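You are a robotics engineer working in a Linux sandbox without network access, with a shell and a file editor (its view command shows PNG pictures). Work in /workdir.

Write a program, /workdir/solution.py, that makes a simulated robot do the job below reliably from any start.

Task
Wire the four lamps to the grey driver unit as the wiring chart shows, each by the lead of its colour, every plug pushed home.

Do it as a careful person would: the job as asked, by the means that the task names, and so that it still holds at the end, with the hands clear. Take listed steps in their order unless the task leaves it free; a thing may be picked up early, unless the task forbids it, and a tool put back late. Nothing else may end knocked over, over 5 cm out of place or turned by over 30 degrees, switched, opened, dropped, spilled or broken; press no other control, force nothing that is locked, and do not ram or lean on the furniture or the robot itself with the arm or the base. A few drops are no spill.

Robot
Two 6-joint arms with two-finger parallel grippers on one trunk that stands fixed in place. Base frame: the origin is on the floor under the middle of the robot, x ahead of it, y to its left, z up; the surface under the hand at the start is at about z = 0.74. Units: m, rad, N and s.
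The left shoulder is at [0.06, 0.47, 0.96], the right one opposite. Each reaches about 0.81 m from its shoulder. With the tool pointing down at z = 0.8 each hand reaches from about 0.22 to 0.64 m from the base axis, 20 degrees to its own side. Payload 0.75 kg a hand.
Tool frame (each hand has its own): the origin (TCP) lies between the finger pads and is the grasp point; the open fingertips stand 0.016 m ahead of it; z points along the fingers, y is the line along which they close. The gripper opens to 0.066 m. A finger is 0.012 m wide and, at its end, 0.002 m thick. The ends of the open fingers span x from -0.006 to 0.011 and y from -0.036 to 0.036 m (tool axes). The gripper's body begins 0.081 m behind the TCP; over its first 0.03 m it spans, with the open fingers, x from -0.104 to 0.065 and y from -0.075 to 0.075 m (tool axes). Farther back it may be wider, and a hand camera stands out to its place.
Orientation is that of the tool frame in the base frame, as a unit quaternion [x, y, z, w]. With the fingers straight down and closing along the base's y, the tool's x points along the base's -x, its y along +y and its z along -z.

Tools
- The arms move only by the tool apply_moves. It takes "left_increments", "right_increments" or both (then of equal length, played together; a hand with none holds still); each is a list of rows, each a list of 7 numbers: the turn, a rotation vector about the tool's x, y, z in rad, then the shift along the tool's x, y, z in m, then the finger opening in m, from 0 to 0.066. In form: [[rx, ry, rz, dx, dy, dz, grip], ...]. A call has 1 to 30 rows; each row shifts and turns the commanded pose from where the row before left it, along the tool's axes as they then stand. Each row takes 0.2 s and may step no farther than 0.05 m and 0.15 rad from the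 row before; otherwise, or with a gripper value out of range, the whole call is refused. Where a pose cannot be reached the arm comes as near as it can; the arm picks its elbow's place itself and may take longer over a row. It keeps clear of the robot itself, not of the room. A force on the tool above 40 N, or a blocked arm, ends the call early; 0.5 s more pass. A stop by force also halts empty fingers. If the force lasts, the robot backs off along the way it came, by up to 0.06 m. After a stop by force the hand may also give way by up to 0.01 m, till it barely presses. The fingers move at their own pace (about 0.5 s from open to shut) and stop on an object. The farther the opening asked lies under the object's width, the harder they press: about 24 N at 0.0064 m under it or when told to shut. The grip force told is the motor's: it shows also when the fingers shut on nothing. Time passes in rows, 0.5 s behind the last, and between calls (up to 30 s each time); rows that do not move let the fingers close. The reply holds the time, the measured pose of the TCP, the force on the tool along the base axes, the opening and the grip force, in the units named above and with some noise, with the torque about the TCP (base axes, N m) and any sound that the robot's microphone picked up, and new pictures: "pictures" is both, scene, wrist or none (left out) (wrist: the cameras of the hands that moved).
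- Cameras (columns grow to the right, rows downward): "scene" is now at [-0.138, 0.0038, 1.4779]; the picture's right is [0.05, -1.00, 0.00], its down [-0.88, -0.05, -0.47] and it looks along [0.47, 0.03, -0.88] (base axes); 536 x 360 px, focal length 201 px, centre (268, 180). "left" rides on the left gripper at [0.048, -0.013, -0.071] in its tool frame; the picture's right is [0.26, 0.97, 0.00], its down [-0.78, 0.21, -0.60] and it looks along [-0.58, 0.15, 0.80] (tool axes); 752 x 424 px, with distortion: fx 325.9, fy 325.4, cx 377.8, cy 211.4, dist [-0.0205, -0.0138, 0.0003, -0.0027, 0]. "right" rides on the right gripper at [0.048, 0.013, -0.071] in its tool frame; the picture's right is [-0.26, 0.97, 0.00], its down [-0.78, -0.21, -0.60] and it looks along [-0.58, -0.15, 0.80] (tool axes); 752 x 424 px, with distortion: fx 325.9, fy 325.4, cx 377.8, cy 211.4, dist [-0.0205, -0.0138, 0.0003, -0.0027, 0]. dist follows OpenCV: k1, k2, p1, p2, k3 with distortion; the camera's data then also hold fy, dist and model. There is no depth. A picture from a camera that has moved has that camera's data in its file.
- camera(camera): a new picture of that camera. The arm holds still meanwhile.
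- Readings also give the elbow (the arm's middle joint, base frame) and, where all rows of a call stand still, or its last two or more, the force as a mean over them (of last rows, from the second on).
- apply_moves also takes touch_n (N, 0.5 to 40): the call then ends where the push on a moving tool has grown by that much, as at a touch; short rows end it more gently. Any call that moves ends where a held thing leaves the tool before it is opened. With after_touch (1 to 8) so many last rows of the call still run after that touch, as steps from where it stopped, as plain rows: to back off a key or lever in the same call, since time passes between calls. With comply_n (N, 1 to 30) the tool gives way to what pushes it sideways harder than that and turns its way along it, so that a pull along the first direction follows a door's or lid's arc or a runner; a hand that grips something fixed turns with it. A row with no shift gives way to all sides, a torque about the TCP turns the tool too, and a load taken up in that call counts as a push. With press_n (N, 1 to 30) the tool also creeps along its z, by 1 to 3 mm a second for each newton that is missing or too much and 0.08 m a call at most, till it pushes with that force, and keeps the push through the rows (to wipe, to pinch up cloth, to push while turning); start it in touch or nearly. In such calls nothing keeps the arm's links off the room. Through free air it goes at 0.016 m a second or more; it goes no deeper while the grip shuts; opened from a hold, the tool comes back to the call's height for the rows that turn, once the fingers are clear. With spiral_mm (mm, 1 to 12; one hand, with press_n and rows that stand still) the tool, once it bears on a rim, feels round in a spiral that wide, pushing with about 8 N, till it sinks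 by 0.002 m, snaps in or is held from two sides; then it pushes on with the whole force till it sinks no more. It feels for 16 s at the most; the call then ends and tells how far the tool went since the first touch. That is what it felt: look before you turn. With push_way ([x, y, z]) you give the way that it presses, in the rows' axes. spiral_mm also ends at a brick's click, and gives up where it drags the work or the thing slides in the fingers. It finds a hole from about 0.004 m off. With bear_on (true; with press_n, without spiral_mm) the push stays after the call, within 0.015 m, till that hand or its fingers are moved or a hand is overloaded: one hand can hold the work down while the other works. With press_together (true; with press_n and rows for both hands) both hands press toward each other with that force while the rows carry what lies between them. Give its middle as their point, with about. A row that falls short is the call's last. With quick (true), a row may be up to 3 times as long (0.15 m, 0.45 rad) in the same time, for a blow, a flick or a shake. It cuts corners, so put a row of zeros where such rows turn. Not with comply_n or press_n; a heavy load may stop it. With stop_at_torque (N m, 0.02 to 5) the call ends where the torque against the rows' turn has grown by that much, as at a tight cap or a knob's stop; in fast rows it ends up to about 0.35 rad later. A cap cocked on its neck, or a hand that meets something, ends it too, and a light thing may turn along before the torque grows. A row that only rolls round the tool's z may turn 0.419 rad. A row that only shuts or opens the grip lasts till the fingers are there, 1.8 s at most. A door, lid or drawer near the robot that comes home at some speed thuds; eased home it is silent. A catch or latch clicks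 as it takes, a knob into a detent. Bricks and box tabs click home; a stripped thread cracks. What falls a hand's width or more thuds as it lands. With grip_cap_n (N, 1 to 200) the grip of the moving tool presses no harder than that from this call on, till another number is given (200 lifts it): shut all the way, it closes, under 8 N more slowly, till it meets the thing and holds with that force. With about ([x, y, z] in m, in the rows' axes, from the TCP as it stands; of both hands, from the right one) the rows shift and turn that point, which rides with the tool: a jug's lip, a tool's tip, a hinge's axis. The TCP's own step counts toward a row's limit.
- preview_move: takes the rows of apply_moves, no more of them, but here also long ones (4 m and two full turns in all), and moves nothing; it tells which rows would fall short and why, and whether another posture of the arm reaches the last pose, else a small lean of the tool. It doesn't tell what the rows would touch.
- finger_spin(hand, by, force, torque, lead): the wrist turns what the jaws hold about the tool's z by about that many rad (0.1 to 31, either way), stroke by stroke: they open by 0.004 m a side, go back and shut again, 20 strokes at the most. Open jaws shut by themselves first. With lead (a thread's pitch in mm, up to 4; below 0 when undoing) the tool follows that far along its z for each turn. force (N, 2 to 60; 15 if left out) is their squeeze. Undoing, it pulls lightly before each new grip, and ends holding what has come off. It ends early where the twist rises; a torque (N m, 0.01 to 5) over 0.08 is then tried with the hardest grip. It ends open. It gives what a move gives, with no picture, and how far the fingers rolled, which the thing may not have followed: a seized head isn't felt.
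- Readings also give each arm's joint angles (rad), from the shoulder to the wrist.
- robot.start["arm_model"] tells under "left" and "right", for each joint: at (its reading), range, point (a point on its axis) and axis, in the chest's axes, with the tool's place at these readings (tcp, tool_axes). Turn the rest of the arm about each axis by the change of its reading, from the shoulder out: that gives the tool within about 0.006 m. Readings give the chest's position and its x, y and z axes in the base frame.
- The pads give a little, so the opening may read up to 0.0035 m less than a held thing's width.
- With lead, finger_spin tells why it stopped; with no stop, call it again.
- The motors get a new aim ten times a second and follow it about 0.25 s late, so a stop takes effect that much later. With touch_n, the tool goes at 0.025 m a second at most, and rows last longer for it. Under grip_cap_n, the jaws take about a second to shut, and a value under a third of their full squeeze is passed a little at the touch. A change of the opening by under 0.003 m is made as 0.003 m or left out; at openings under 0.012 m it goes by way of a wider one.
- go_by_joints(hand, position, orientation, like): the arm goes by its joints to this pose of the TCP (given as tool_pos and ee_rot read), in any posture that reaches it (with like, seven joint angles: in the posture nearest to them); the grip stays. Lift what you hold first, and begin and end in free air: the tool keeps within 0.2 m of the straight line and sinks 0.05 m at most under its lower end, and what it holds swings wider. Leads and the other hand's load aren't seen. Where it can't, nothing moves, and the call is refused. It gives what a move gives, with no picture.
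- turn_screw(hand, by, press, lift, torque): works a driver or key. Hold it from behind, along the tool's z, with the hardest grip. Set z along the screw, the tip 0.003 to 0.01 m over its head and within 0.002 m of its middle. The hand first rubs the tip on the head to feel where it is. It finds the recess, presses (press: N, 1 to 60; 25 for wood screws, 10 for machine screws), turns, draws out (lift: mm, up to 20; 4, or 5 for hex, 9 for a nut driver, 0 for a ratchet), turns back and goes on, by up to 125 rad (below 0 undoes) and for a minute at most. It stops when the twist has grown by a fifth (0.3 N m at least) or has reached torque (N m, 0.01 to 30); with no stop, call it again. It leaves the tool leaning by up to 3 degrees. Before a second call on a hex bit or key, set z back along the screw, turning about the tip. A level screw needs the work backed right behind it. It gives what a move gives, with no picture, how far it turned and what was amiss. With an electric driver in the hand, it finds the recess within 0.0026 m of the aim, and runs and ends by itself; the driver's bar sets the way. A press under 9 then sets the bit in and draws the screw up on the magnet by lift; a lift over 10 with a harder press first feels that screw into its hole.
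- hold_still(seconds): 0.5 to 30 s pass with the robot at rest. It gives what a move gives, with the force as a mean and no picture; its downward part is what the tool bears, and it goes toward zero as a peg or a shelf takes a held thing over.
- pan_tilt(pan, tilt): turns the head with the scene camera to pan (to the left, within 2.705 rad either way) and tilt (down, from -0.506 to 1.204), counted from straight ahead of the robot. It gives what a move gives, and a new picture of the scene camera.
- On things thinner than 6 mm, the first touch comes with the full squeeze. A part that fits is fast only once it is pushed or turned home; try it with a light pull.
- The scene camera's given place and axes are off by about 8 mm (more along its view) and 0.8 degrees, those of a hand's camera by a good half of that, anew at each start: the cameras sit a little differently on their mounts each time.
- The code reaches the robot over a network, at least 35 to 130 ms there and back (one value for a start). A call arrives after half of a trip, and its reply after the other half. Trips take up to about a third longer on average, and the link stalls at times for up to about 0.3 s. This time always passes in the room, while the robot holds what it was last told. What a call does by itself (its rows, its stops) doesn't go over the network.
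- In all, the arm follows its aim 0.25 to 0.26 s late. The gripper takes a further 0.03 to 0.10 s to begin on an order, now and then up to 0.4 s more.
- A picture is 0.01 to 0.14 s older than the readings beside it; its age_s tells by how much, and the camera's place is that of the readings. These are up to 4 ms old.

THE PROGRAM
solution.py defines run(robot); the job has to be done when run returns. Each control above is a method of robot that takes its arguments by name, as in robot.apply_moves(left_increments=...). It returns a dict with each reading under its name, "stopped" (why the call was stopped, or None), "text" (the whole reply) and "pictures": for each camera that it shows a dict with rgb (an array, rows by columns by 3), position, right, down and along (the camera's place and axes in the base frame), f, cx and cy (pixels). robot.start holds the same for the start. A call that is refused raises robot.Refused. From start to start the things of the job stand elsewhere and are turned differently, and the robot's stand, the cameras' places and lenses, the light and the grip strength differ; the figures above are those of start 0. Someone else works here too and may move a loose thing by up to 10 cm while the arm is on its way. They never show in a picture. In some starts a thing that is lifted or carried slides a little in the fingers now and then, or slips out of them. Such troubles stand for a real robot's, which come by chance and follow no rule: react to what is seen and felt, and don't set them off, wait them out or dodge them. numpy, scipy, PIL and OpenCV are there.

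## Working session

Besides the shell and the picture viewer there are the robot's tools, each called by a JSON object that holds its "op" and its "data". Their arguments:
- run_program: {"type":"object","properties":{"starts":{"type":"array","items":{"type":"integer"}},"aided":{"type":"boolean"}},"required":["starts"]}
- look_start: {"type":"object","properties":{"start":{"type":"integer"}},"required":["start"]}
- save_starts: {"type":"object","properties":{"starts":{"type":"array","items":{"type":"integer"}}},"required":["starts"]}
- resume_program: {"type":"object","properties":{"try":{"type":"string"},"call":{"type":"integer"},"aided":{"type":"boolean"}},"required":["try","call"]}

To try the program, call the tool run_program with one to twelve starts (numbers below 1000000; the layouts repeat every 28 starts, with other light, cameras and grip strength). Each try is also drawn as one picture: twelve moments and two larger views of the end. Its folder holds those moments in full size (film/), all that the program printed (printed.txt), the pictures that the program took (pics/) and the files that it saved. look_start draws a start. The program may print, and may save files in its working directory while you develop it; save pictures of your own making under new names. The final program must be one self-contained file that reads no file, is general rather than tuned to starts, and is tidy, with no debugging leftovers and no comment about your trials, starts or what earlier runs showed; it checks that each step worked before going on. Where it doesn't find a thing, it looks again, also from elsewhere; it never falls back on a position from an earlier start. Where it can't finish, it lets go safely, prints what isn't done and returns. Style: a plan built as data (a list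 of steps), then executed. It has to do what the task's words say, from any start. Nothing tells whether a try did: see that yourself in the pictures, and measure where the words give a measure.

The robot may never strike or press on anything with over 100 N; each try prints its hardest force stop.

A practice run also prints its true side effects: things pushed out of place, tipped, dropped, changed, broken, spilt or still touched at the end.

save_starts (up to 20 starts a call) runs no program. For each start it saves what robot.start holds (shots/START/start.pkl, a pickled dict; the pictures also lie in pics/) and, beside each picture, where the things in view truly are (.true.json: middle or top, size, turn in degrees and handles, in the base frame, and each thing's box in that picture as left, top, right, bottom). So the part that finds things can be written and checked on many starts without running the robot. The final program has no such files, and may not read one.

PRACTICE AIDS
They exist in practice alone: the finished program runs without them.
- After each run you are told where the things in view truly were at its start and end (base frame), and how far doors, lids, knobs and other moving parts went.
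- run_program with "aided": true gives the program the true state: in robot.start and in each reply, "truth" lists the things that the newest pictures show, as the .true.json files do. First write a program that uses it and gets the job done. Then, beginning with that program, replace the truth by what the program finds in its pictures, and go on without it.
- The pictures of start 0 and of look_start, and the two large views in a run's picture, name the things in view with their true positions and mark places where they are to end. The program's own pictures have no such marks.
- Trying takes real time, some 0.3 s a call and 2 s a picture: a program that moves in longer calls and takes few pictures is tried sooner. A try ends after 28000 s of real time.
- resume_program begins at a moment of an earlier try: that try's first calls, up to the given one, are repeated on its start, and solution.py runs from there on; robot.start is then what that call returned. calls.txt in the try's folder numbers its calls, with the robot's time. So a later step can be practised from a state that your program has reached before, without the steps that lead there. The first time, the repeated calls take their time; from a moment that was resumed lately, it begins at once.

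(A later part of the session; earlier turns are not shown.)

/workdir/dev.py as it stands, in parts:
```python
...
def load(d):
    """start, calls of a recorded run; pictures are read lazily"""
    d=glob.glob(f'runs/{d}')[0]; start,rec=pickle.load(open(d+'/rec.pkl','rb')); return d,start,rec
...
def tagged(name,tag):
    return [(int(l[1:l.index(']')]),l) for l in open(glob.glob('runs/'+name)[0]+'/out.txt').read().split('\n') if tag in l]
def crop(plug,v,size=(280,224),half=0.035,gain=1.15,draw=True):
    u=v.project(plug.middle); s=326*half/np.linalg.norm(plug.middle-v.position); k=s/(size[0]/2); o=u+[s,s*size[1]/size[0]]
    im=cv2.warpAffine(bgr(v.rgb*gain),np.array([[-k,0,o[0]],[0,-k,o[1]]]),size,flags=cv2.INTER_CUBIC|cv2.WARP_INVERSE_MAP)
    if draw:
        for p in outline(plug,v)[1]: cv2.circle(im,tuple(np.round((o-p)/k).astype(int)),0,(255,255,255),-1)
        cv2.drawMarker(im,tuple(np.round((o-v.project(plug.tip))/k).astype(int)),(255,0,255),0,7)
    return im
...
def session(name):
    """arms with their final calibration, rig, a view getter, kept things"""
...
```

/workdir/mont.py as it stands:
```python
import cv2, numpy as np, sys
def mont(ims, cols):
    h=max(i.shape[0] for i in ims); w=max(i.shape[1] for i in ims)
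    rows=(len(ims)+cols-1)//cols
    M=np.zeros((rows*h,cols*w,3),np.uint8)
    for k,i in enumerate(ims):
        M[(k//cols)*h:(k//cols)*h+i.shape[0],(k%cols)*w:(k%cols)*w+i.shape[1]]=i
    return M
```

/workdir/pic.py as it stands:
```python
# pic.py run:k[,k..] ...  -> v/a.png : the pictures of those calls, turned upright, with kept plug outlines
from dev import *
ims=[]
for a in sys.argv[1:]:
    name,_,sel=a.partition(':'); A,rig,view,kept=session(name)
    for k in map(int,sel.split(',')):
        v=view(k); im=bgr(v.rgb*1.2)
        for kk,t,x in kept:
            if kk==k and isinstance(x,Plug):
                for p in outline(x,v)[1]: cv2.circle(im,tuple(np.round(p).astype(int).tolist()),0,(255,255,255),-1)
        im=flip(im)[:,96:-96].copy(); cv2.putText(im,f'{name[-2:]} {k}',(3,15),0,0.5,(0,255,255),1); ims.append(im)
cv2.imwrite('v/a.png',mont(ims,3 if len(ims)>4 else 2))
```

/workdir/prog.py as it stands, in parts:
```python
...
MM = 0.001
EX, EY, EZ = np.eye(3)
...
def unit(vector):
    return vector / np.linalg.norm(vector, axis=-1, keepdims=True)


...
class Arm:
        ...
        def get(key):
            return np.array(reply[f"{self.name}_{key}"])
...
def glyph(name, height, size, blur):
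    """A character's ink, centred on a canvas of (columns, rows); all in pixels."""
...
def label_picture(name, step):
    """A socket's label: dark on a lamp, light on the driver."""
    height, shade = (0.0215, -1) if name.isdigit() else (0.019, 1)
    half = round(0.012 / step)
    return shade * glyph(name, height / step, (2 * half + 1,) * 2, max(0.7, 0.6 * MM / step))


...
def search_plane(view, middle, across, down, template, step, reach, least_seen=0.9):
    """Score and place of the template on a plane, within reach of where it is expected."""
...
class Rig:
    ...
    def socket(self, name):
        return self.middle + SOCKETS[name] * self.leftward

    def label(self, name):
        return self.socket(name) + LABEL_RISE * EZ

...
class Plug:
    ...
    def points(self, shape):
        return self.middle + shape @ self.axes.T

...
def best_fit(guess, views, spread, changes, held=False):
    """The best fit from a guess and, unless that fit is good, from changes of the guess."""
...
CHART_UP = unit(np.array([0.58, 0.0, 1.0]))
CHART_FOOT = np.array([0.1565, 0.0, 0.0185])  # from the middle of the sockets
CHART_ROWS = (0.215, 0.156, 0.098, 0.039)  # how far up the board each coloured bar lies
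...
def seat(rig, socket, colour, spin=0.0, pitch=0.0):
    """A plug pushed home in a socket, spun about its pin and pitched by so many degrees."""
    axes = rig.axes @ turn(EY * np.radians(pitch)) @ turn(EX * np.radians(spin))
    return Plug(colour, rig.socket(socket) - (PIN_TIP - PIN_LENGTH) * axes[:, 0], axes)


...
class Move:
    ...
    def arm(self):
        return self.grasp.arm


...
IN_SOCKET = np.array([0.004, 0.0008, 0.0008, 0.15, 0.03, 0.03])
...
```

View /workdir/v/a.png

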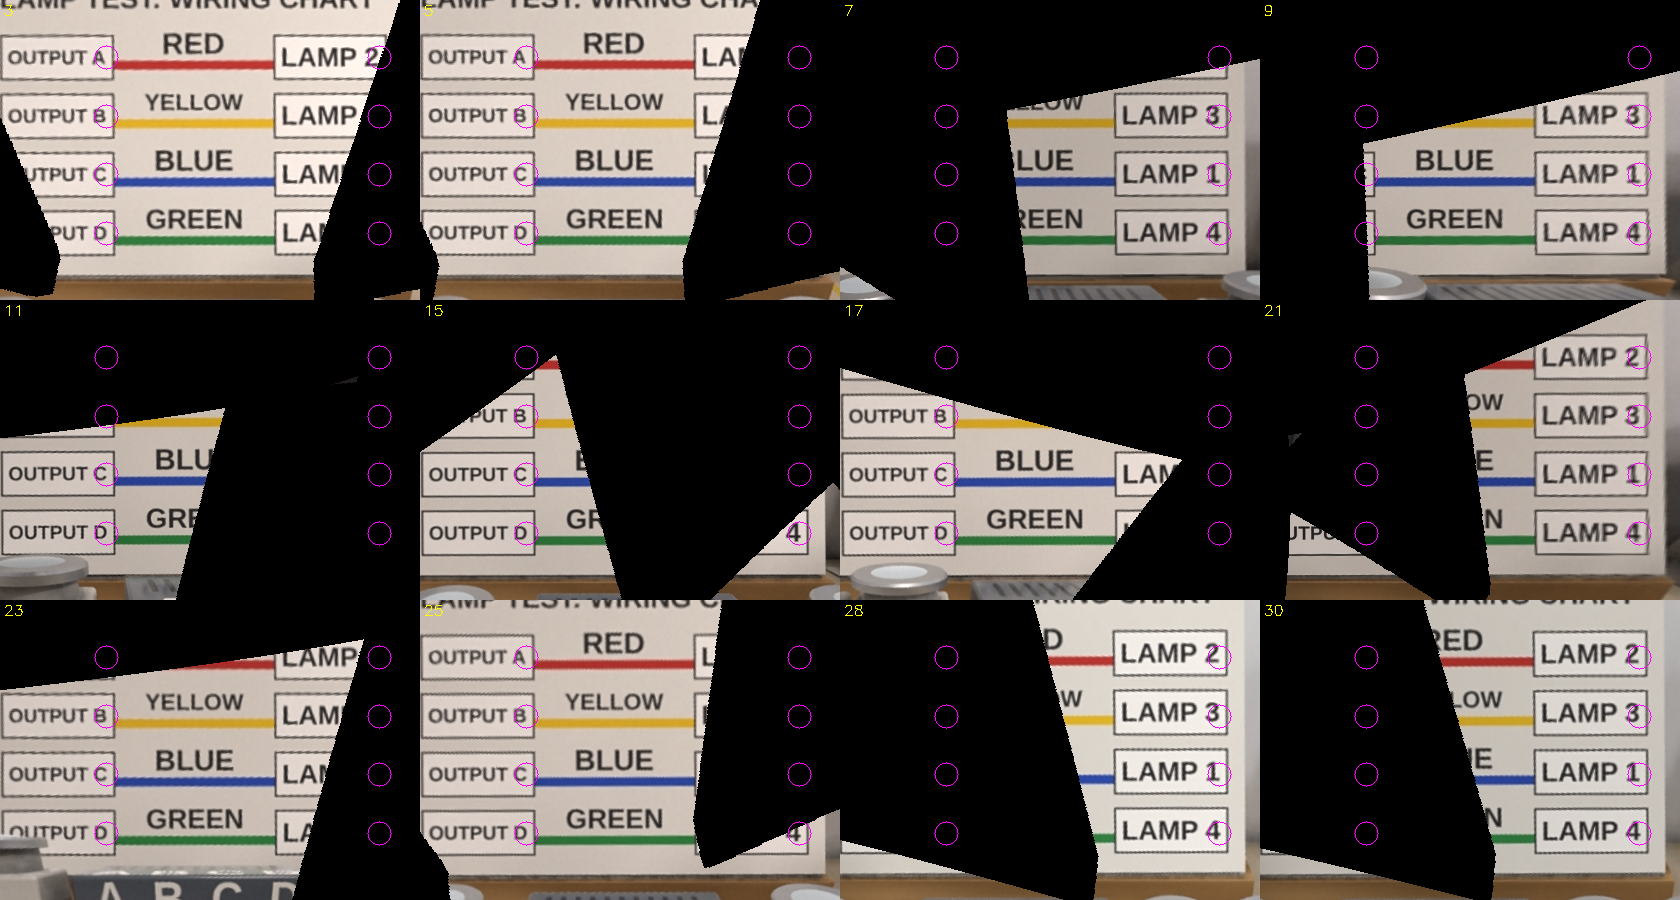

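```bash
cd /workdir && ls shots | tr '\n' ' '; ls shots/19 shots/19/pics; python - <<'E'
import json,glob
t=json.load(open(glob.glob('shots/19/pics/*scene*.true.json')[0]))
for x in (t if isinstance(t,list) else t.get('things',t)): print(json.dumps(x)[:260])
E
```

```text
0 1 10 11 12 13 14 15 16 17 18 19 2 20 21 22 23 24 25 26 27 3 4 5 6 7 8 9 shots/19:
pics
start.pkl

shots/19/pics:
000_left.json
000_left.png
000_left.true.json
000_right.json
000_right.png
000_right.true.json
000_scene.json
000_scene.png
000_scene.true.json
{"name": "blue lead", "centre": [0.233, -0.018, 0.743], "corners": [[0.228, 0.152, 0.746], [0.234, -0.186, 0.746], [0.234, -0.186, 0.746], [0.228, 0.152, 0.746]], "top_z": 0.746, "box": [247, 243, 345, 260]}
{"name": "blue plug", "centre": [0.227, 0.175, 0.746], "size": [0.013, 0.013, 0.05], "yaw": -134.0, "tilt": 90, "foot_top_z": [0.74, 0.753], "box": [234, 239, 248, 245]}
{"name": "blue plug", "centre": [0.235, -0.21, 0.746], "size": [0.013, 0.013, 0.05], "yaw": -52.0, "tilt": 90, "foot_top_z": [0.74, 0.753], "box": [345, 258, 360, 263]}
{"name": "red lead", "centre": [0.308, 0.009, 0.743], "corners": [[0.3, 0.179, 0.746], [0.344, -0.156, 0.746], [0.344, -0.156, 0.746], [0.3, 0.179, 0.746]], "top_z": 0.746, "box": [245, 224, 336, 238]}
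{"name": "red plug", "centre": [0.297, 0.202, 0.746], "size": [0.013, 0.013, 0.05], "yaw": -94.0, "tilt": 90, "foot_top_z": [0.74, 0.753], "box": [232, 222, 245, 226]}
{"name": "red plug", "centre": [0.348, -0.18, 0.746], "size": [0.013, 0.013, 0.05], "yaw": -58.0, "tilt": 90, "foot_top_z": [0.74, 0.753], "box": [336, 227, 349, 232]}
{"name": "green lead", "centre": [0.34, 0.153, 0.743], "corners": [[0.322, -0.015, 0.746], [0.322, -0.015, 0.746], [0.354, 0.321, 0.746], [0.354, 0.321, 0.746]], "top_z": 0.746, "box": [213, 207, 297, 229]}
{"name": "green plug", "centre": [0.356, 0.345, 0.746], "size": [0.013, 0.013, 0.05], "yaw": -128.0, "tilt": 90, "foot_top_z": [0.74, 0.753], "box": [202, 203, 214, 208]}
{"name": "green plug", "centre": [0.319, -0.039, 0.746], "size": [0.013, 0.013, 0.05], "yaw": -59.0, "tilt": 90, "foot_top_z": [0.74, 0.753], "box": [297, 227, 310, 233]}
{"name": "yellow lead", "centre": [0.47, 0.0, 0.743], "corners": [[0.43, 0.164, 0.746], [0.506, -0.165, 0.747], [0.506, -0.165, 0.747], [0.43, 0.164, 0.746]], "top_z": 0.747, "box": [256, 194, 338, 200]}
{"name": "yellow plug", "centre": [0.425, 0.187, 0.746], "size": [0.013, 0.013, 0.05], "yaw": -126.0, "tilt": 90, "foot_top_z": [0.74, 0.753], "box": [244, 196, 257, 200]}
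{"name": "yellow plug", "centre": [0.512, -0.188, 0.746], "size": [0.013, 0.013, 0.05], "yaw": 33.0, "tilt": 90, "foot_top_z": [0.74, 0.753], "box": [338, 193, 349, 197]}
{"name": "frosted lens", "centre": [0.378, 0.43, 0.746], "size": [0.04, 0.04, 0.012], "yaw": -90.0, "tilt": 0, "foot_top_z": [0.74, 0.752], "box": [185, 193, 195, 202]}
{"name": "bezel", "centre": [0.488, 0.465, 0.75], "size": [0.06, 0.06, 0.021], "yaw": -90.0, "tilt": 0, "foot_top_z": [0.74, 0.761], "box": [185, 170, 199, 183]}
{"name": "reflector", "centre": [0.288, 0.485, 0.75], "size": [0.04, 0.04, 0.02], "yaw": -90.0, "tilt": 0, "foot_top_z": [0.74, 0.76], "box": [161, 208, 173, 219]}
{"name": "heat sink", "centre": [0.398, 0.565, 0.763], "size": [0.064, 0.05, 0.046], "yaw": -90.0, "tilt": 0, "foot_top_z": [0.74, 0.786], "box": [153, 181, 170, 195]}
```

```bash
cd /workdir && grep -h "CAL right" runs/01[89]*/out.txt | cut -c1-170; ls runs/019_start47
```

```text
[54] CAL right 13 42 [0.5026 0.0395 0.7804 0.0074] [ 0.  -0.1  0.1  1.2 -1.   1.8  0.  -0.2  0.2] [ 0.0006 -0.0014 -0.0029]
[54] CAL right 13 50 [ 0.5049 -0.0615  0.7829  0.0089] [ 0.2  0.1 -0.5  0.7 -0.7 -3.  -0.4  0.3 -0.2] [-0.0025 -0.004   0.003 ]
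[50] CAL right 12 36 [0.502  0.086  0.7789 0.0013] [-0.2  0.4  0.2  0.7 -0.6 -1.2 -0.4 -0.2 -0.1] [-0.     -0.0007 -0.0031]
[54] CAL right 13 44 [ 0.5016  0.0298  0.7776 -0.0062] [-0.1  0.3  0.5 -1.3  0.6 -2.7  0.4 -0.1 -0.2] [-0.0004 -0.0004 -0.0012]
[54] CAL right 13 43 [ 0.503   0.0339  0.7821 -0.0024] [-0.5 -0.1  0.1  0.9  0.4 -4.6 -0.1 -0.3 -0.3] [ 0.0028  0.0022 -0.0053]
[54] CAL right 13 44 [ 0.505   0.032   0.7779 -0.0019] [ 1.4  0.5 -0.  -4.3 -0.7  4.6 -0.   0.4  0.3] [ 0.0098  0.0022 -0.0085]
[54] CAL right 13 44 [0.5024 0.0389 0.7806 0.0109] [ 0.6  0.  -0.  -0.1 -1.3  0.5  0.   0.  -0. ] [0.001  0.0042 0.0007]
[48] CAL right 11 27 [0.4973 0.1411 0.7807 0.0075] [ 0.2888  0.2116  0.1582  0.8153 -0.6194  0.3208  0.1013 -0.0118 -0.0264] [-0.0016  0.0029 -0.001 ]
[54] CAL right 13 44 [0.5016 0.0376 0.7837 0.0076] [ 0.2 -0.2 -0.   0.3 -0.2  2.6 -0.1  0.1  0.2] [0.0014 0.0028 0.0048]
[48] CAL right 11 30 [0.5034 0.1373 0.7787 0.0019] [-0.4  0.4 -0.2  1.2 -0.2  1.   0.1 -0.2  0.1] [ 0.0008 -0.0016  0.0003]
[54] CAL right 13 46 [ 0.4997  0.0335  0.779  -0.0041] [-0.2  0.5 -0.  -0.2  1.2 -0.8  0.2 -0.  -0.1] [-0.0056  0.0005  0.0083]
[54] CAL right 13 42 [0.5003 0.0344 0.7834 0.0003] [ 0.4 -0.4  0.1 -1.1  0.8 -1.   0.3  0.3 -0.1] [ 0.0015  0.0012 -0.0052]
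[54] CAL right 13 44 [0.4978 0.0375 0.7815 0.0031] [-1.1 -0.4  0.5  3.5  1.   1.8 -0.1 -0.4  0.1] [-0.0054  0.0006  0.0098]
[54] CAL right 13 43 [0.4993 0.0384 0.7803 0.0047] [ 0.603   0.1351  0.0106 -0.4888 -0.074  -0.4982  0.4412 -0.7245 -0.0612] [ 0.0055  0.0031 -0.0002]
[54] CAL right 13 46 [ 0.5092 -0.0169  0.7856 -0.0045] [-0.6 -0.5 -0.1  0.7 -0.3 -3.1 -0.1 -0.6 -0.2] [0.     0.0007 0.0031]
[54] CAL right 13 49 [ 0.4968 -0.0674  0.7814 -0.001 ] [ 1.4  0.2  0.1 -4.3  1.3 -0.8  0.2  0.3 -0.1] [ 0.0005  0.002  -0.006 ]
[54] CAL right 13 46 [ 0.5024 -0.0177  0.7804 -0.0035] [-0.9 -0.2  0.5  1.4  0.3 -1.7  0.  -0.2 -0.2] [-0.0095  0.0012  0.0072]
[54] CAL right 13 44 [ 0.5123 -0.0109  0.7813  0.0067] [-0.5 -0.1 -0.3  2.6 -2.8  2.3  0.2 -0.3  0.1] [-0.0048  0.0031  0.0064]
[54] CAL right 13 49 [ 0.5088 -0.0639  0.7844  0.0008] [ 0.4 -0.2 -0.3 -0.5 -1.4 -0.4 -0.4 -0.3 -0. ] [-0.0041 -0.0017  0.0004]
[50] CAL right 12 34 [0.5008 0.0868 0.7828 0.0059] [-0.2 -0.4  0.1  0.9  0.4  1.7  0.5 -0.2  0.1] [-0.0003 -0.0007  0.0018]
calls.txt
film
film.png
kept.pkl
out.txt
pics
printed.txt
rec.pkl
solution.py
```

```bash
cd /workdir && cat > t25.py <<'E'
from dev import *
from multiprocessing import Pool
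def one(dn):
    name=dn[5:]
    A,rig,view,kept=session(name)
    d,start,rec=load(name)
    last=[k for k in kept if k[1]=='cal'][-1][0]
    views=[view(i+1) for i,c in enumerate(rec[:last]) if c[2]['pictures']]
    out=[];offs=[]
    for rise in CHART_ROWS:
        line=rig.middle+CHART_FOOT+(rise+0.008)*CHART_UP
        for names,y,height in (("ABCD",0.094,0.0125),("1234",-0.179,0.017)):
            place=line+y*rig.leftward
            sc=dict.fromkeys(names,(0.0,0))
            for n,v in itertools.product(names,views):
                if unit(place - v.position) @ v.axes[:, 2] > 0.6:
                    ink = -glyph(n, height / MM, (round(1.05 * height / MM), round(1.4 * height / MM)), 0.9)
                    s,at=search_plane(v, place, -rig.leftward, -CHART_UP, ink, MM, 0.015)
                    if s>sc[n][0]: sc[n]=(s,at-place)
            o=sorted(sc,key=lambda n:-sc[n][0]); out.append(f"{o[0]}{sc[o[0]][0]*100:.0f}/{sc[o[1]][0]*100:.0f}"); offs.append(sc[o[0]][1])
    offs=np.array(offs)
    return f"{name[-2:]} y{rig.middle[1]:.3f} "+' '.join(out)+f" off {np.median(offs[:,1])*1e3:.1f} {np.median(offs@CHART_UP)*1e3:.1f}"
if __name__=='__main__':
    for l in Pool(4).map(one,sorted(glob.glob('runs/01[89]*'))): print(l)
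E
nproc; python t25.py
```

```text
2
28 y0.039 A97/57 291/71 B94/75 389/78 C90/73 194/79 D94/74 494/69 off 1.6 -0.0
29 y-0.062 A98/58 293/70 B93/74 389/80 C90/73 194/79 D95/73 493/71 off 1.6 1.9
30 y0.086 A96/58 295/74 B95/71 394/80 C91/72 196/79 D95/78 495/72 off 1.0 -1.8
31 y0.030 A98/59 295/72 B95/74 391/83 C92/74 195/77 D96/79 495/70 off 5.9 -0.2
32 y0.034 A98/61 293/70 B96/75 390/80 C91/73 195/79 D96/76 494/69 off -0.2 1.3
33 y0.032 A97/61 295/75 B94/78 394/82 C93/74 197/80 D96/80 495/71 off -0.5 -1.1
34 y0.039 A98/60 295/74 B95/78 393/81 C93/74 196/80 D97/77 495/71 off 2.2 0.0
35 y0.141 A96/59 295/72 B94/76 392/81 C91/74 196/80 D96/77 496/72 off 1.9 -0.0
36 y0.038 A95/59 292/70 B92/71 388/77 C89/72 194/76 D94/75 492/71 off 1.4 1.6
37 y0.137 A97/59 295/73 B94/74 392/78 C93/74 196/78 D95/81 494/71 off 1.0 -0.3
38 y0.034 A96/59 295/72 B90/68 390/79 C92/74 195/78 D93/76 493/70 off -0.3 -1.0
39 y0.034 A96/59 291/68 B90/69 389/79 C89/73 193/77 D93/73 492/72 off 0.1 2.8
40 y0.038 A97/60 293/72 B95/75 390/83 C94/75 195/80 D96/77 494/71 off -3.0 1.0
41 y0.038 A98/60 294/70 B93/78 392/77 C93/76 195/80 D93/75 494/69 off 0.9 -0.6
42 y-0.017 A98/60 292/67 B93/73 387/77 C91/74 194/78 D94/76 493/69 off -1.9 2.0
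43 y-0.067 A96/60 295/72 B92/73 390/79 C93/74 195/79 D95/74 494/70 off 0.1 0.0
44 y-0.018 A98/60 294/72 B93/73 391/80 C92/74 196/79 D93/74 495/70 off -0.5 0.6
45 y-0.011 A95/59 294/71 B93/73 391/81 C89/71 194/78 D94/74 495/69 off 1.2 0.8
46 y-0.064 A97/60 292/69 B94/75 390/79 C90/71 195/80 D97/76 494/69 off -0.3 2.9
47 y0.087 A97/58 294/71 B93/72 390/79 C90/72 195/79 D94/76 494/70 off 7.0 0.9
```

```bash
cd /workdir && grep -h SEAT runs/01[89]*/out.txt | wc -l; for r in runs/01[89]*; do grep SEAT $r/out.txt | awk -v r=${r: -2} '{gsub(/\[|\]/," "); if ($5<-1.6 || $4<0.6) print r,$1,$3,$4,$5,$6,$7}'; done | column -c 200 | head -40
```

```text
380bash: column: command not found
```

```bash
cd /workdir && for r in runs/01[89]*; do grep SEAT $r/out.txt | awk -v r=${r: -2} '{gsub(/\[|\]/," "); if ($5<-1.6 || $4<0.6) printf "%s:%s %s %.2f %.1f | ", r,$1,$3,$4,$5}'; done; echo
```

```text
28:476 B 0.07 -3.6 | 28:507 3 0.00 -2.5 | 28:610 3 0.00 -2.4 | 29:319 4 0.00 0.0 | 29:486 C 0.00 0.0 | 29:640 C 0.00 0.0 | 31:110 1 0.06 -8.6 | 31:283 D 0.00 0.0 | 31:329 3 0.06 -4.8 | 32:135 1 0.06 -8.0 | 32:192 2 0.07 -3.3 | 32:389 2 0.08 -3.0 | 32:661 1 0.06 -8.3 | 33:405 1 0.06 -8.7 | 33:437 B 0.09 -5.8 | 33:585 D 0.00 0.0 | 33:588 A 0.07 -5.1 | 33:625 A 0.07 -4.3 | 33:655 3 0.10 -4.0 | 33:658 A 0.06 -4.6 | 33:775 3 0.10 -4.1 | 34:325 3 0.01 -3.3 | 35:377 3 0.05 -3.8 | 35:683 1 0.06 -8.2 | 36:419 C 0.98 -2.3 | 37:331 4 0.00 0.0 | 37:333 3 0.98 -1.8 | 37:449 3 0.00 0.0 | 40:399 B 0.00 -2.3 | 40:549 A 0.98 -1.7 | 40:553 C 0.98 -3.5 | 40:555 D 0.99 -3.6 | 40:560 4 0.98 -2.5 | 40:599 A 0.98 -2.1 | 42:440 A 0.97 -2.2 | 42:444 C 0.87 -1.8 | 42:495 B 0.84 -1.8 | 42:510 B 0.88 -2.2 | 42:512 C 0.86 -1.8 | 42:549 C 0.98 -2.0 | 42:551 B 0.00 -2.6 | 42:558 1 0.98 -1.9 | 42:630 C 0.99 -2.6 | 42:685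 1 0.97 -1.8 | 42:687 1 0.97 -1.8 | 43:424 1 0.98 -2.3 | 43:497 A 0.90 -1.7 | 
```

```bash
cd /workdir && python pic.py 019_start40:553,555,560 019_start42:440,630 019_start36:419
```

```text
(no output)
```

View /workdir/v/a.png

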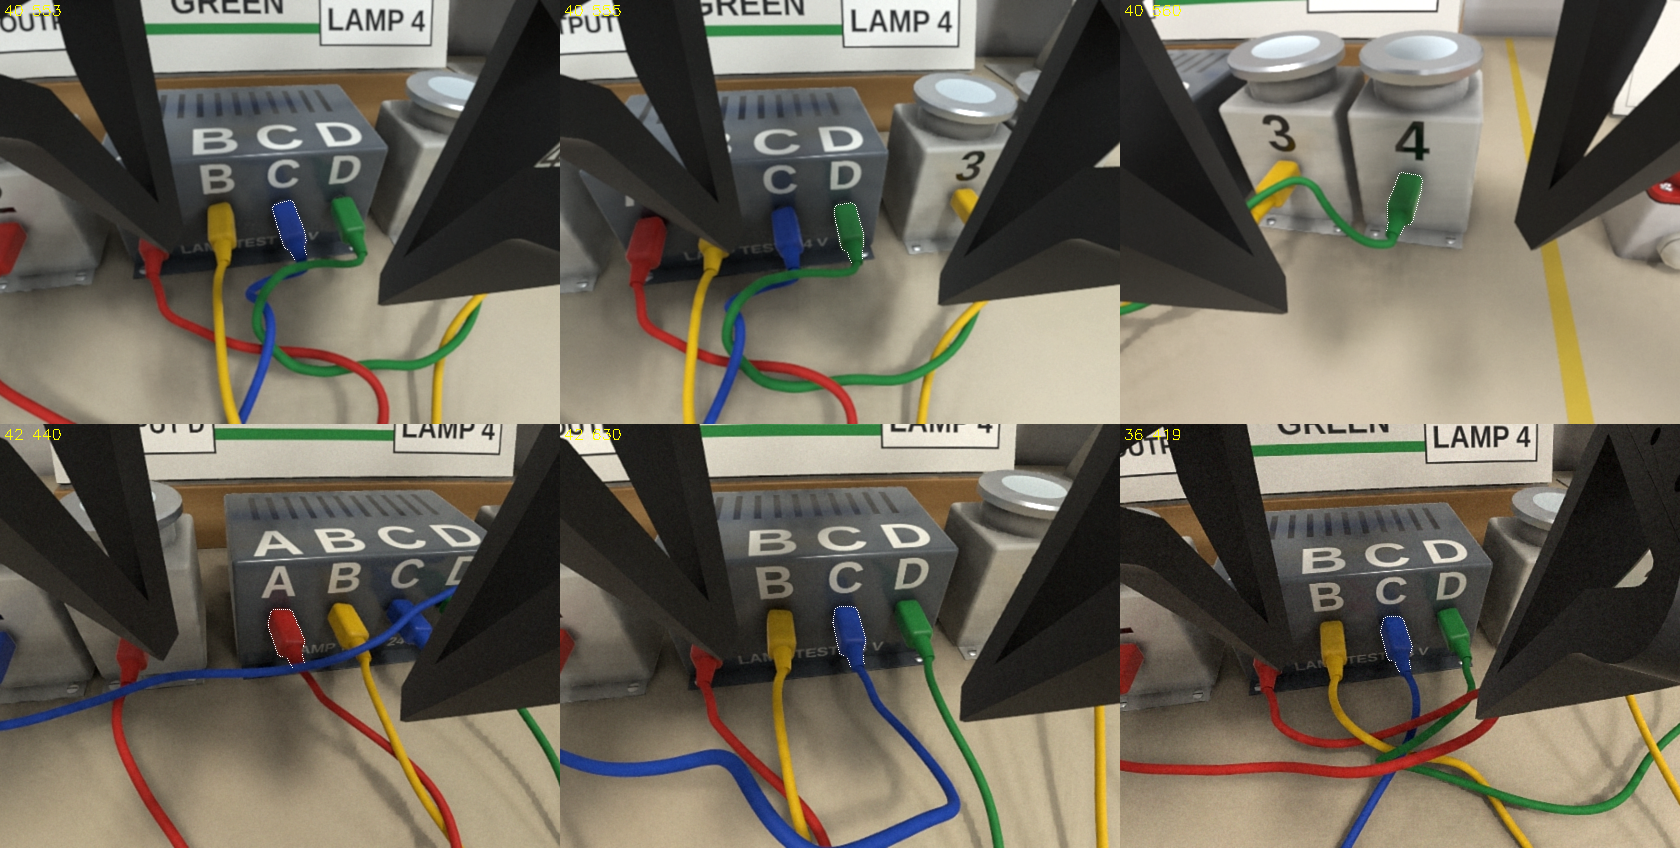

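```bash
cd /workdir && cat > t26.py <<'E'
from dev import *
from multiprocessing import Pool
W={'A':'red','2':'red','B':'yellow','3':'yellow','C':'blue','1':'blue','D':'green','4':'green'}
def one(dn):
    name=dn[5:]
    A,rig,view,kept=session(name); out=[]
    for k,l in tagged(name,' SEAT '):
        s=l.split()[2]; v=view(k); home=seat(rig,s,W[s]); old=[x for kk,t,x in kept if kk==k and t=='seat'][0]
        score,at=search_plane(v,rig.label(s),-rig.leftward,-EZ,label_picture(s,0.5*MM),0.5*MM,0.008)
        if score>0.72: v.position=v.position-(at-rig.label(s))
        plug=best_fit(home,[v],IN_SOCKET,[(-out_, 0, 0, spin, 0, 0) for out_ in (0.0, 0.006) for spin in (0.0, 0.4, -0.4)])
        out.append((name[-2:],k,s,score,old.match,(old.middle-home.middle)@rig.inward/MM,plug.match,(plug.middle-home.middle)@rig.inward/MM,(plug.points(0.015*EX)-rig.socket(s))@rig.axes/MM))
    return out
if __name__=='__main__':
    R=sum(Pool(2).map(one,sorted(glob.glob('runs/01[89]*'))),[]); pickle.dump(R,open('seat.pkl','wb'))
    g=[r for r in R if r[6]>0.45]
    print(len(R),len(g),'label found',np.mean([r[3]>0.72 for r in R]))
    print('old',np.percentile([r[5] for r in g],[0,1,5,50,95,99,100]),'new',np.percentile([r[7] for r in g],[0,1,5,50,95,99,100]))
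    for r in R:
        if r[3]<0.72 or (r[6]>0.3 and (abs(r[7])>1.2 or r[6]<0.7)): print(r[:3],np.round(r[3:8],2),r[8].round(1))
E
python t26.py | head -60
```

```text
380 352 label found 1.0
old [-3.634 -2.424 -1.698 -0.118  0.864  1.192  1.694] new [-3.518 -2.361 -1.363 -0.041  0.761  1.148  1.421]
('30', 395, '2') [0.96 0.96 1.08 0.96 1.2 ] [ 1.2 -0.7 -0.5]
('30', 608, 'A') [ 0.96  0.99 -1.44  0.99 -1.62] [-1.6 -0.7 -0.2]
('30', 614, 'A') [ 0.96  1.   -1.57  0.99 -1.72] [-1.7 -0.7 -0.1]
('33', 239, '2') [0.97 0.96 1.19 0.96 1.32] [ 1.3 -1.  -0.7]
('34', 726, '1') [0.96 0.98 1.33 0.98 1.23] [ 1.2 -0.7 -0.6]
('34', 728, '1') [0.96 0.97 1.69 0.97 1.42] [ 1.4 -0.7 -0.7]
('34', 732, 'A') [ 0.98  0.99 -1.31  0.99 -1.26] [-1.3 -0.5  0.4]
('35', 586, 'B') [ 0.98  0.99 -1.36  0.99 -1.42] [-1.4 -0.3  0.2]
('35', 797, 'B') [ 0.98  0.99 -1.14  0.99 -1.28] [-1.3 -0.4  0. ]
('36', 415, 'A') [ 0.97  0.98 -1.14  0.98 -1.29] [-1.3 -0.8  0.3]
('36', 419, 'C') [ 0.95  0.98 -2.28  0.98 -1.99] [-2.   0.   0.3]
('36', 524, 'D') [ 0.96  0.99 -0.88  0.99 -1.3 ] [-1.3  0.1  0.1]
('36', 531, 'A') [ 0.96  0.96 -1.21  0.96 -1.33] [-1.3 -0.7  0.3]
('36', 541, 'A') [ 0.96  0.98 -1.36  0.97 -1.32] [-1.3 -0.8  0.2]
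('40', 549, 'A') [ 0.97  0.98 -1.72  0.98 -2.01] [-2.  -0.5  0.3]
('40', 553, 'C') [ 0.97  0.98 -3.47  0.98 -3.52] [-3.5 -0.4  0.2]
('40', 555, 'D') [ 0.96  0.99 -3.63  0.99 -3.48] [-3.5  0.1 -0.4]
('40', 560, '4') [ 0.92  0.98 -2.54  0.98 -2.58] [-2.6  0.4 -0.5]
('40', 599, 'A') [ 0.97  0.98 -2.13  0.98 -2.18] [-2.2 -0.4  0.5]
('42', 440, 'A') [ 0.97  0.97 -2.16  0.97 -1.8 ] [-1.8 -0.7  0.6]
('42', 444, 'C') [ 0.95  0.87 -1.76  0.85 -1.34] [-1.4 -0.3  0.4]
('42', 447, 'D') [ 0.93  0.65 -1.31  0.65 -1.13] [-1.1  0.3  0.5]
('42', 510, 'B') [ 0.97  0.88 -2.21  0.88 -1.71] [-1.7  0.1  0.4]
('42', 512, 'C') [ 0.95  0.86 -1.82  0.86 -1.4 ] [-1.4 -0.3  0.5]
('42', 549, 'C') [ 0.96  0.98 -1.97  0.98 -1.74] [-1.8  0.4  0.4]
('42', 558, '1') [ 0.96  0.98 -1.86  0.98 -1.47] [-1.5 -1.2 -0.2]
('42', 622, '1') [ 0.96  0.98 -1.64  0.98 -1.37] [-1.4 -1.2 -0.2]
('42', 630, 'C') [ 0.95  0.99 -2.58  0.99 -2.3 ] [-2.3  0.1  0.4]
('42', 685, '1') [ 0.96  0.97 -1.82  0.97 -1.35] [-1.4 -1.1 -0.3]
('42', 687, '1') [ 0.96  0.97 -1.84  0.97 -1.34] [-1.4 -1.1 -0.3]
('43', 424, '1') [ 0.95  0.98 -2.31  0.98 -2.42] [-2.5 -1.4 -0. ]
('43', 428, 'A') [ 0.97  0.89 -1.48  0.89 -1.31] [-1.3  0.1  0.5]
('45', 412, 'B') [ 0.97  0.99 -1.59  0.99 -1.6 ] [-1.6 -0.4  0.1]
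```

```bash
cd /workdir && python - <<'E'
import pickle
R=pickle.load(open('seat.pkl','rb'))
for run in ('40','42','36','43','30'):
    d={}
    for r in R:
        if r[0]==run: d.setdefault(r[2],[]).append(f"{r[1]}:{r[7]:.1f}" if r[6]>0.45 else f"{r[1]}:-")
    print(run,'  '.join(f"{s}[{' '.join(v)}]" for s,v in d.items()))
E
cat runs/019_start40/printed.txt | head -20; python sum.py 019_start40
```

```text
40 2[94:0.5 547:0.2 601:0.1 648:0.2 696:0.1]  4[133:0.4 560:-2.6 592:0.4 639:0.2 685:0.3]  A[173:-0.4 549:-2.0 599:-2.2 646:-0.4 694:-0.7]  1[216:-0.1 545:-0.0 603:-0.2 650:-0.2 698:-0.2]  C[257:-0.3 553:-3.5 689:-0.7]  D[297:0.3 555:-3.5]  B[399:- 462:0.3 551:-0.1 597:0.0 644:0.0 692:0.1]  3[542:0.4 558:0.3 594:-0.3 641:-0.2 687:-0.2]
42 2[95:0.8 438:0.4 500:0.4 506:0.4 556:0.3 624:0.3 683:0.3 689:0.3]  4[136:0.5 451:-0.3 487:-0.4 519:-0.3 543:-0.3 637:-0.3 670:-0.3]  D[177:-1.1 447:-1.1 491:-0.6 515:-0.8 547:-0.8 633:-0.9 674:-0.8 698:-0.9]  1[218:1.0 436:-0.8 502:-0.7 504:-0.8 558:-1.5 622:-1.4 685:-1.4 687:-1.3]  A[279:-0.2 440:-1.8 497:-0.5 508:-0.5 553:-0.9 626:-1.1 680:-1.2 691:-1.2]  B[322:0.1 442:-0.8 495:-0.9 510:-1.7 551:- 619:0.4 628:-0.0 678:-0.0 693:-0.3]  C[366:-0.3 444:-1.3 493:-0.5 512:-1.4 549:-1.7 630:-2.3 676:-0.3 695:-1.0]  3[433:0.5 449:0.4 489:0.2 517:0.2 545:0.1 635:0.0 672:-0.0 700:0.1]
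36 4[96:0.4 426:0.1 520:-0.0 552:0.1]  2[136:0.6 413:-0.9 533:-0.8 539:-1.0]  A[177:0.1 415:-1.3 531:-1.3 541:-1.3]  C[217:-0.2 419:-2.0 526:-0.8 545:-0.5]  1[257:0.5 411:0.4 535:0.2 537:0.1]  B[323:0.3 417:-0.1 529:-0.7 543:-0.6]  D[366:0.5 421:0.3 524:-1.3 547:-0.9]  3[408:0.5 424:0.3 522:0.2 550:0.1]
43 C[95:0.1 433:-0.8 482:-0.8 502:-0.8]  4[137:0.5 439:0.2 476:-0.1 508:0.2]  1[179:0.5 424:-2.4 491:0.5 493:0.6]  D[219:0.2 435:0.1 480:0.0 504:0.3]  3[261:0.3 437:0.3 478:0.0 506:0.3]  A[303:-0.0 428:-1.3 486:-0.9 497:-1.2]  2[345:-0.5 426:-0.9 489:-0.9 495:-1.0]  B[422:-0.3 430:-0.3 484:-0.3 499:-0.2]
30 C[94:-0.1 618:-0.6]  4[139:0.6 625:-0.3]  3[183:0.4 622:0.4]  1[273:0.1 610:-1.2]  2[395:1.2 612:0.5]  D[438:0.3 620:-0.3]  B[484:0.4 616:-0.3]  A[608:-1.6 614:-1.7]
 - _T0 > _MOST_TIME: raise RuntimeError("development guard")
                                                                   ^^^^^^^^^^^^^^^^^^^^^^^^^^^^^^^^^^^^^^^
RuntimeError: development guard

== runs/019_start40
[63] rL t30 r0 w0 a0 >2 s0 c0.2: E snap@17 [2 0.96 0.4]
[103] gR t30 r0 w0 a0 >4 s0 c0.5: E snap@14 [4 0.98 0.3]
[142] rL t30 r0 w0 a0 >A s0 c0.5: E snap@17 [A 0.99 -0.2]
[182] bL t30 r12 w15 a0 >1 s0 c1.3: E snap@20 [1 0.94 -0.4]
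[225] bL t30 r0 w0 a0 >C s0 c0.5: E snap@14 [C 0.96 -0.4]
[266] gL t30 r0 w0 a-5 >D s-12 c2.6: E snap@17 [D 0.98 0.2]
[306] yL t30 r0 w0 a0 >B s0 c0.8: held0.55 E STOP d-4.6 E STOP d-3.8 E STOP d-3.2 held0.60 E STOP d-0.8 FAIL the pin does not go into its hole [B 0.00 -2.3]
[408] yL t20 r-24 w0 a0 >B s0 c4.0: E miss@20/2.2 d1.5 E snap@17 [B 0.99 0.3]
[488] yR t30 r0 w0 a0 >3 s0 c3.0: held0.55 held0.53 E miss@17/1.4 held0.54 d5.6 E snap@23 [3 0.86 0.4] [1 0.95 -0.3] [2 0.96 -0.0] [A 0.98 -1.7] [B 0.99 -0.4] [C 0.98 -3.5] [D 0.99 -3.6] [3 0.87 0.5] [4 0.98 -2.5]
[560] gR t30 r0 w0 a0 >4 s5 c0.0: E snap@17 {pop snap} [4 0.97 0.0] [3 0.87 -0.4] [B 0.99 -0.1] [A 0.98 -2.1] [2 0.95 0.0] [1 0.96 -0.6]
[603] rL t30 r0 w0 a0 >A s-1 c0.0: E snap@23 {pop snap} [4 0.97 0.3] [3 0.83 -0.5] [B 0.99 -0.2] [A 0.97 -0.2] [2 0.96 0.1] [1 0.97 -0.6]
[650] bL t30 r0 w0 a0 >C s-13 c0.0: E snap@20 {pop pop snap} [4 0.98 -0.1] [3 0.83 -0.6] [C 0.98 -0.0] [B 0.99 -0.1] [A 0.98 -0.5] [2 0.96 -0.2] [1 0.98 -0.3]
[698] gR t30 r0 w0 a0 >D s-7 c0.0:
[701] calls 701 real 2267 cpu 92 clock 1005.2
```

```bash
cd /workdir && ls runs/019_start40/film | head -20; grep SEAT runs/019_start40/out.txt | grep -E " (C|D|4|A) " | cut -c1-120; cat > t27.py <<'E'
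from dev import *
W={'A':'red','2':'red','B':'yellow','3':'yellow','C':'blue','1':'blue','D':'green','4':'green'}
ims=[]
for a in sys.argv[1:]:
    name,_,sel=a.partition(':'); A,rig,view,kept=session(name); T=dict(tagged(name,' SEAT '))
    for k in map(int,sel.split(',')):
        s=T[k].split()[2]; v=view(k)
        score,at=search_plane(v,rig.label(s),-rig.leftward,-EZ,label_picture(s,0.5*MM),0.5*MM,0.008)
        v.position=v.position-(at-rig.label(s))
        im=crop(seat(rig,s,W[s]),v,size=(400,400),half=0.035,gain=1.5); cv2.putText(im,f'{k} {s} {v.arm.name}',(3,15),0,0.5,(0,255,255),1); ims.append(im)
cv2.imwrite('v/a.png',mont(ims,4))
E
python t27.py 019_start40:257,553,689,551,297,555,133,560
```

```text
00_0s.png
01_44s.png
02_76s.png
03_115s.png
04_183s.png
05_259s.png
06_325s.png
07_447s.png
08_610s.png
09_792s.png
10_879s.png
11_1005s.png
[133] SEAT 4 0.976 [ 0.3414  0.7504 -0.2674] [ 2.1  1.1 -1.1]
[173] SEAT A 0.988 [-0.2401 -0.6918  0.2462] [ 0.1251 -0.3415  0.5441]
[257] SEAT C 0.958 [-0.3502  0.7784 -0.1344] [-6.3 -0.5 -1.3]
[297] SEAT D 0.98 [ 0.2498  0.6745 -0.2166] [-7.  -0.2 -2.1]
[549] SEAT A 0.985 [-1.7 -0.6  0.2] [-1.4 -0.5  0.5]
[553] SEAT C 0.981 [-3.5 -1.1  0.3] [-13.1  -0.1   2. ]
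[555] SEAT D 0.993 [-3.6  0.  -0.4] [-6.8  0.  -1.8]
[560] SEAT 4 0.978 [-2.5  1.7 -0.1] [ 4.7  1.2 -3.2]
[592] SEAT 4 0.974 [ 0.0261  0.3435 -0.4371] [3.1 0.9 0. ]
[599] SEAT A 0.982 [-2.1 -0.8  0.3] [-1.3 -0.7  0.7]
[639] SEAT 4 0.974 [ 0.2631  0.1352 -0.3873] [3.2 0.9 0.1]
[646] SEAT A 0.973 [-0.1956 -0.0417  0.0666] [-2.2 -0.7 -1.6]
[685] SEAT 4 0.983 [-0.0948  0.1683 -0.4099] [2.6 0.9 0. ]
[689] SEAT C 0.982 [-0.0082  0.1643  0.4454] [-12.7  -0.6  -0.2]
[694] SEAT A 0.976 [-0.5444  0.1403  0.055 ] [-2.6 -0.9 -1.6]
```

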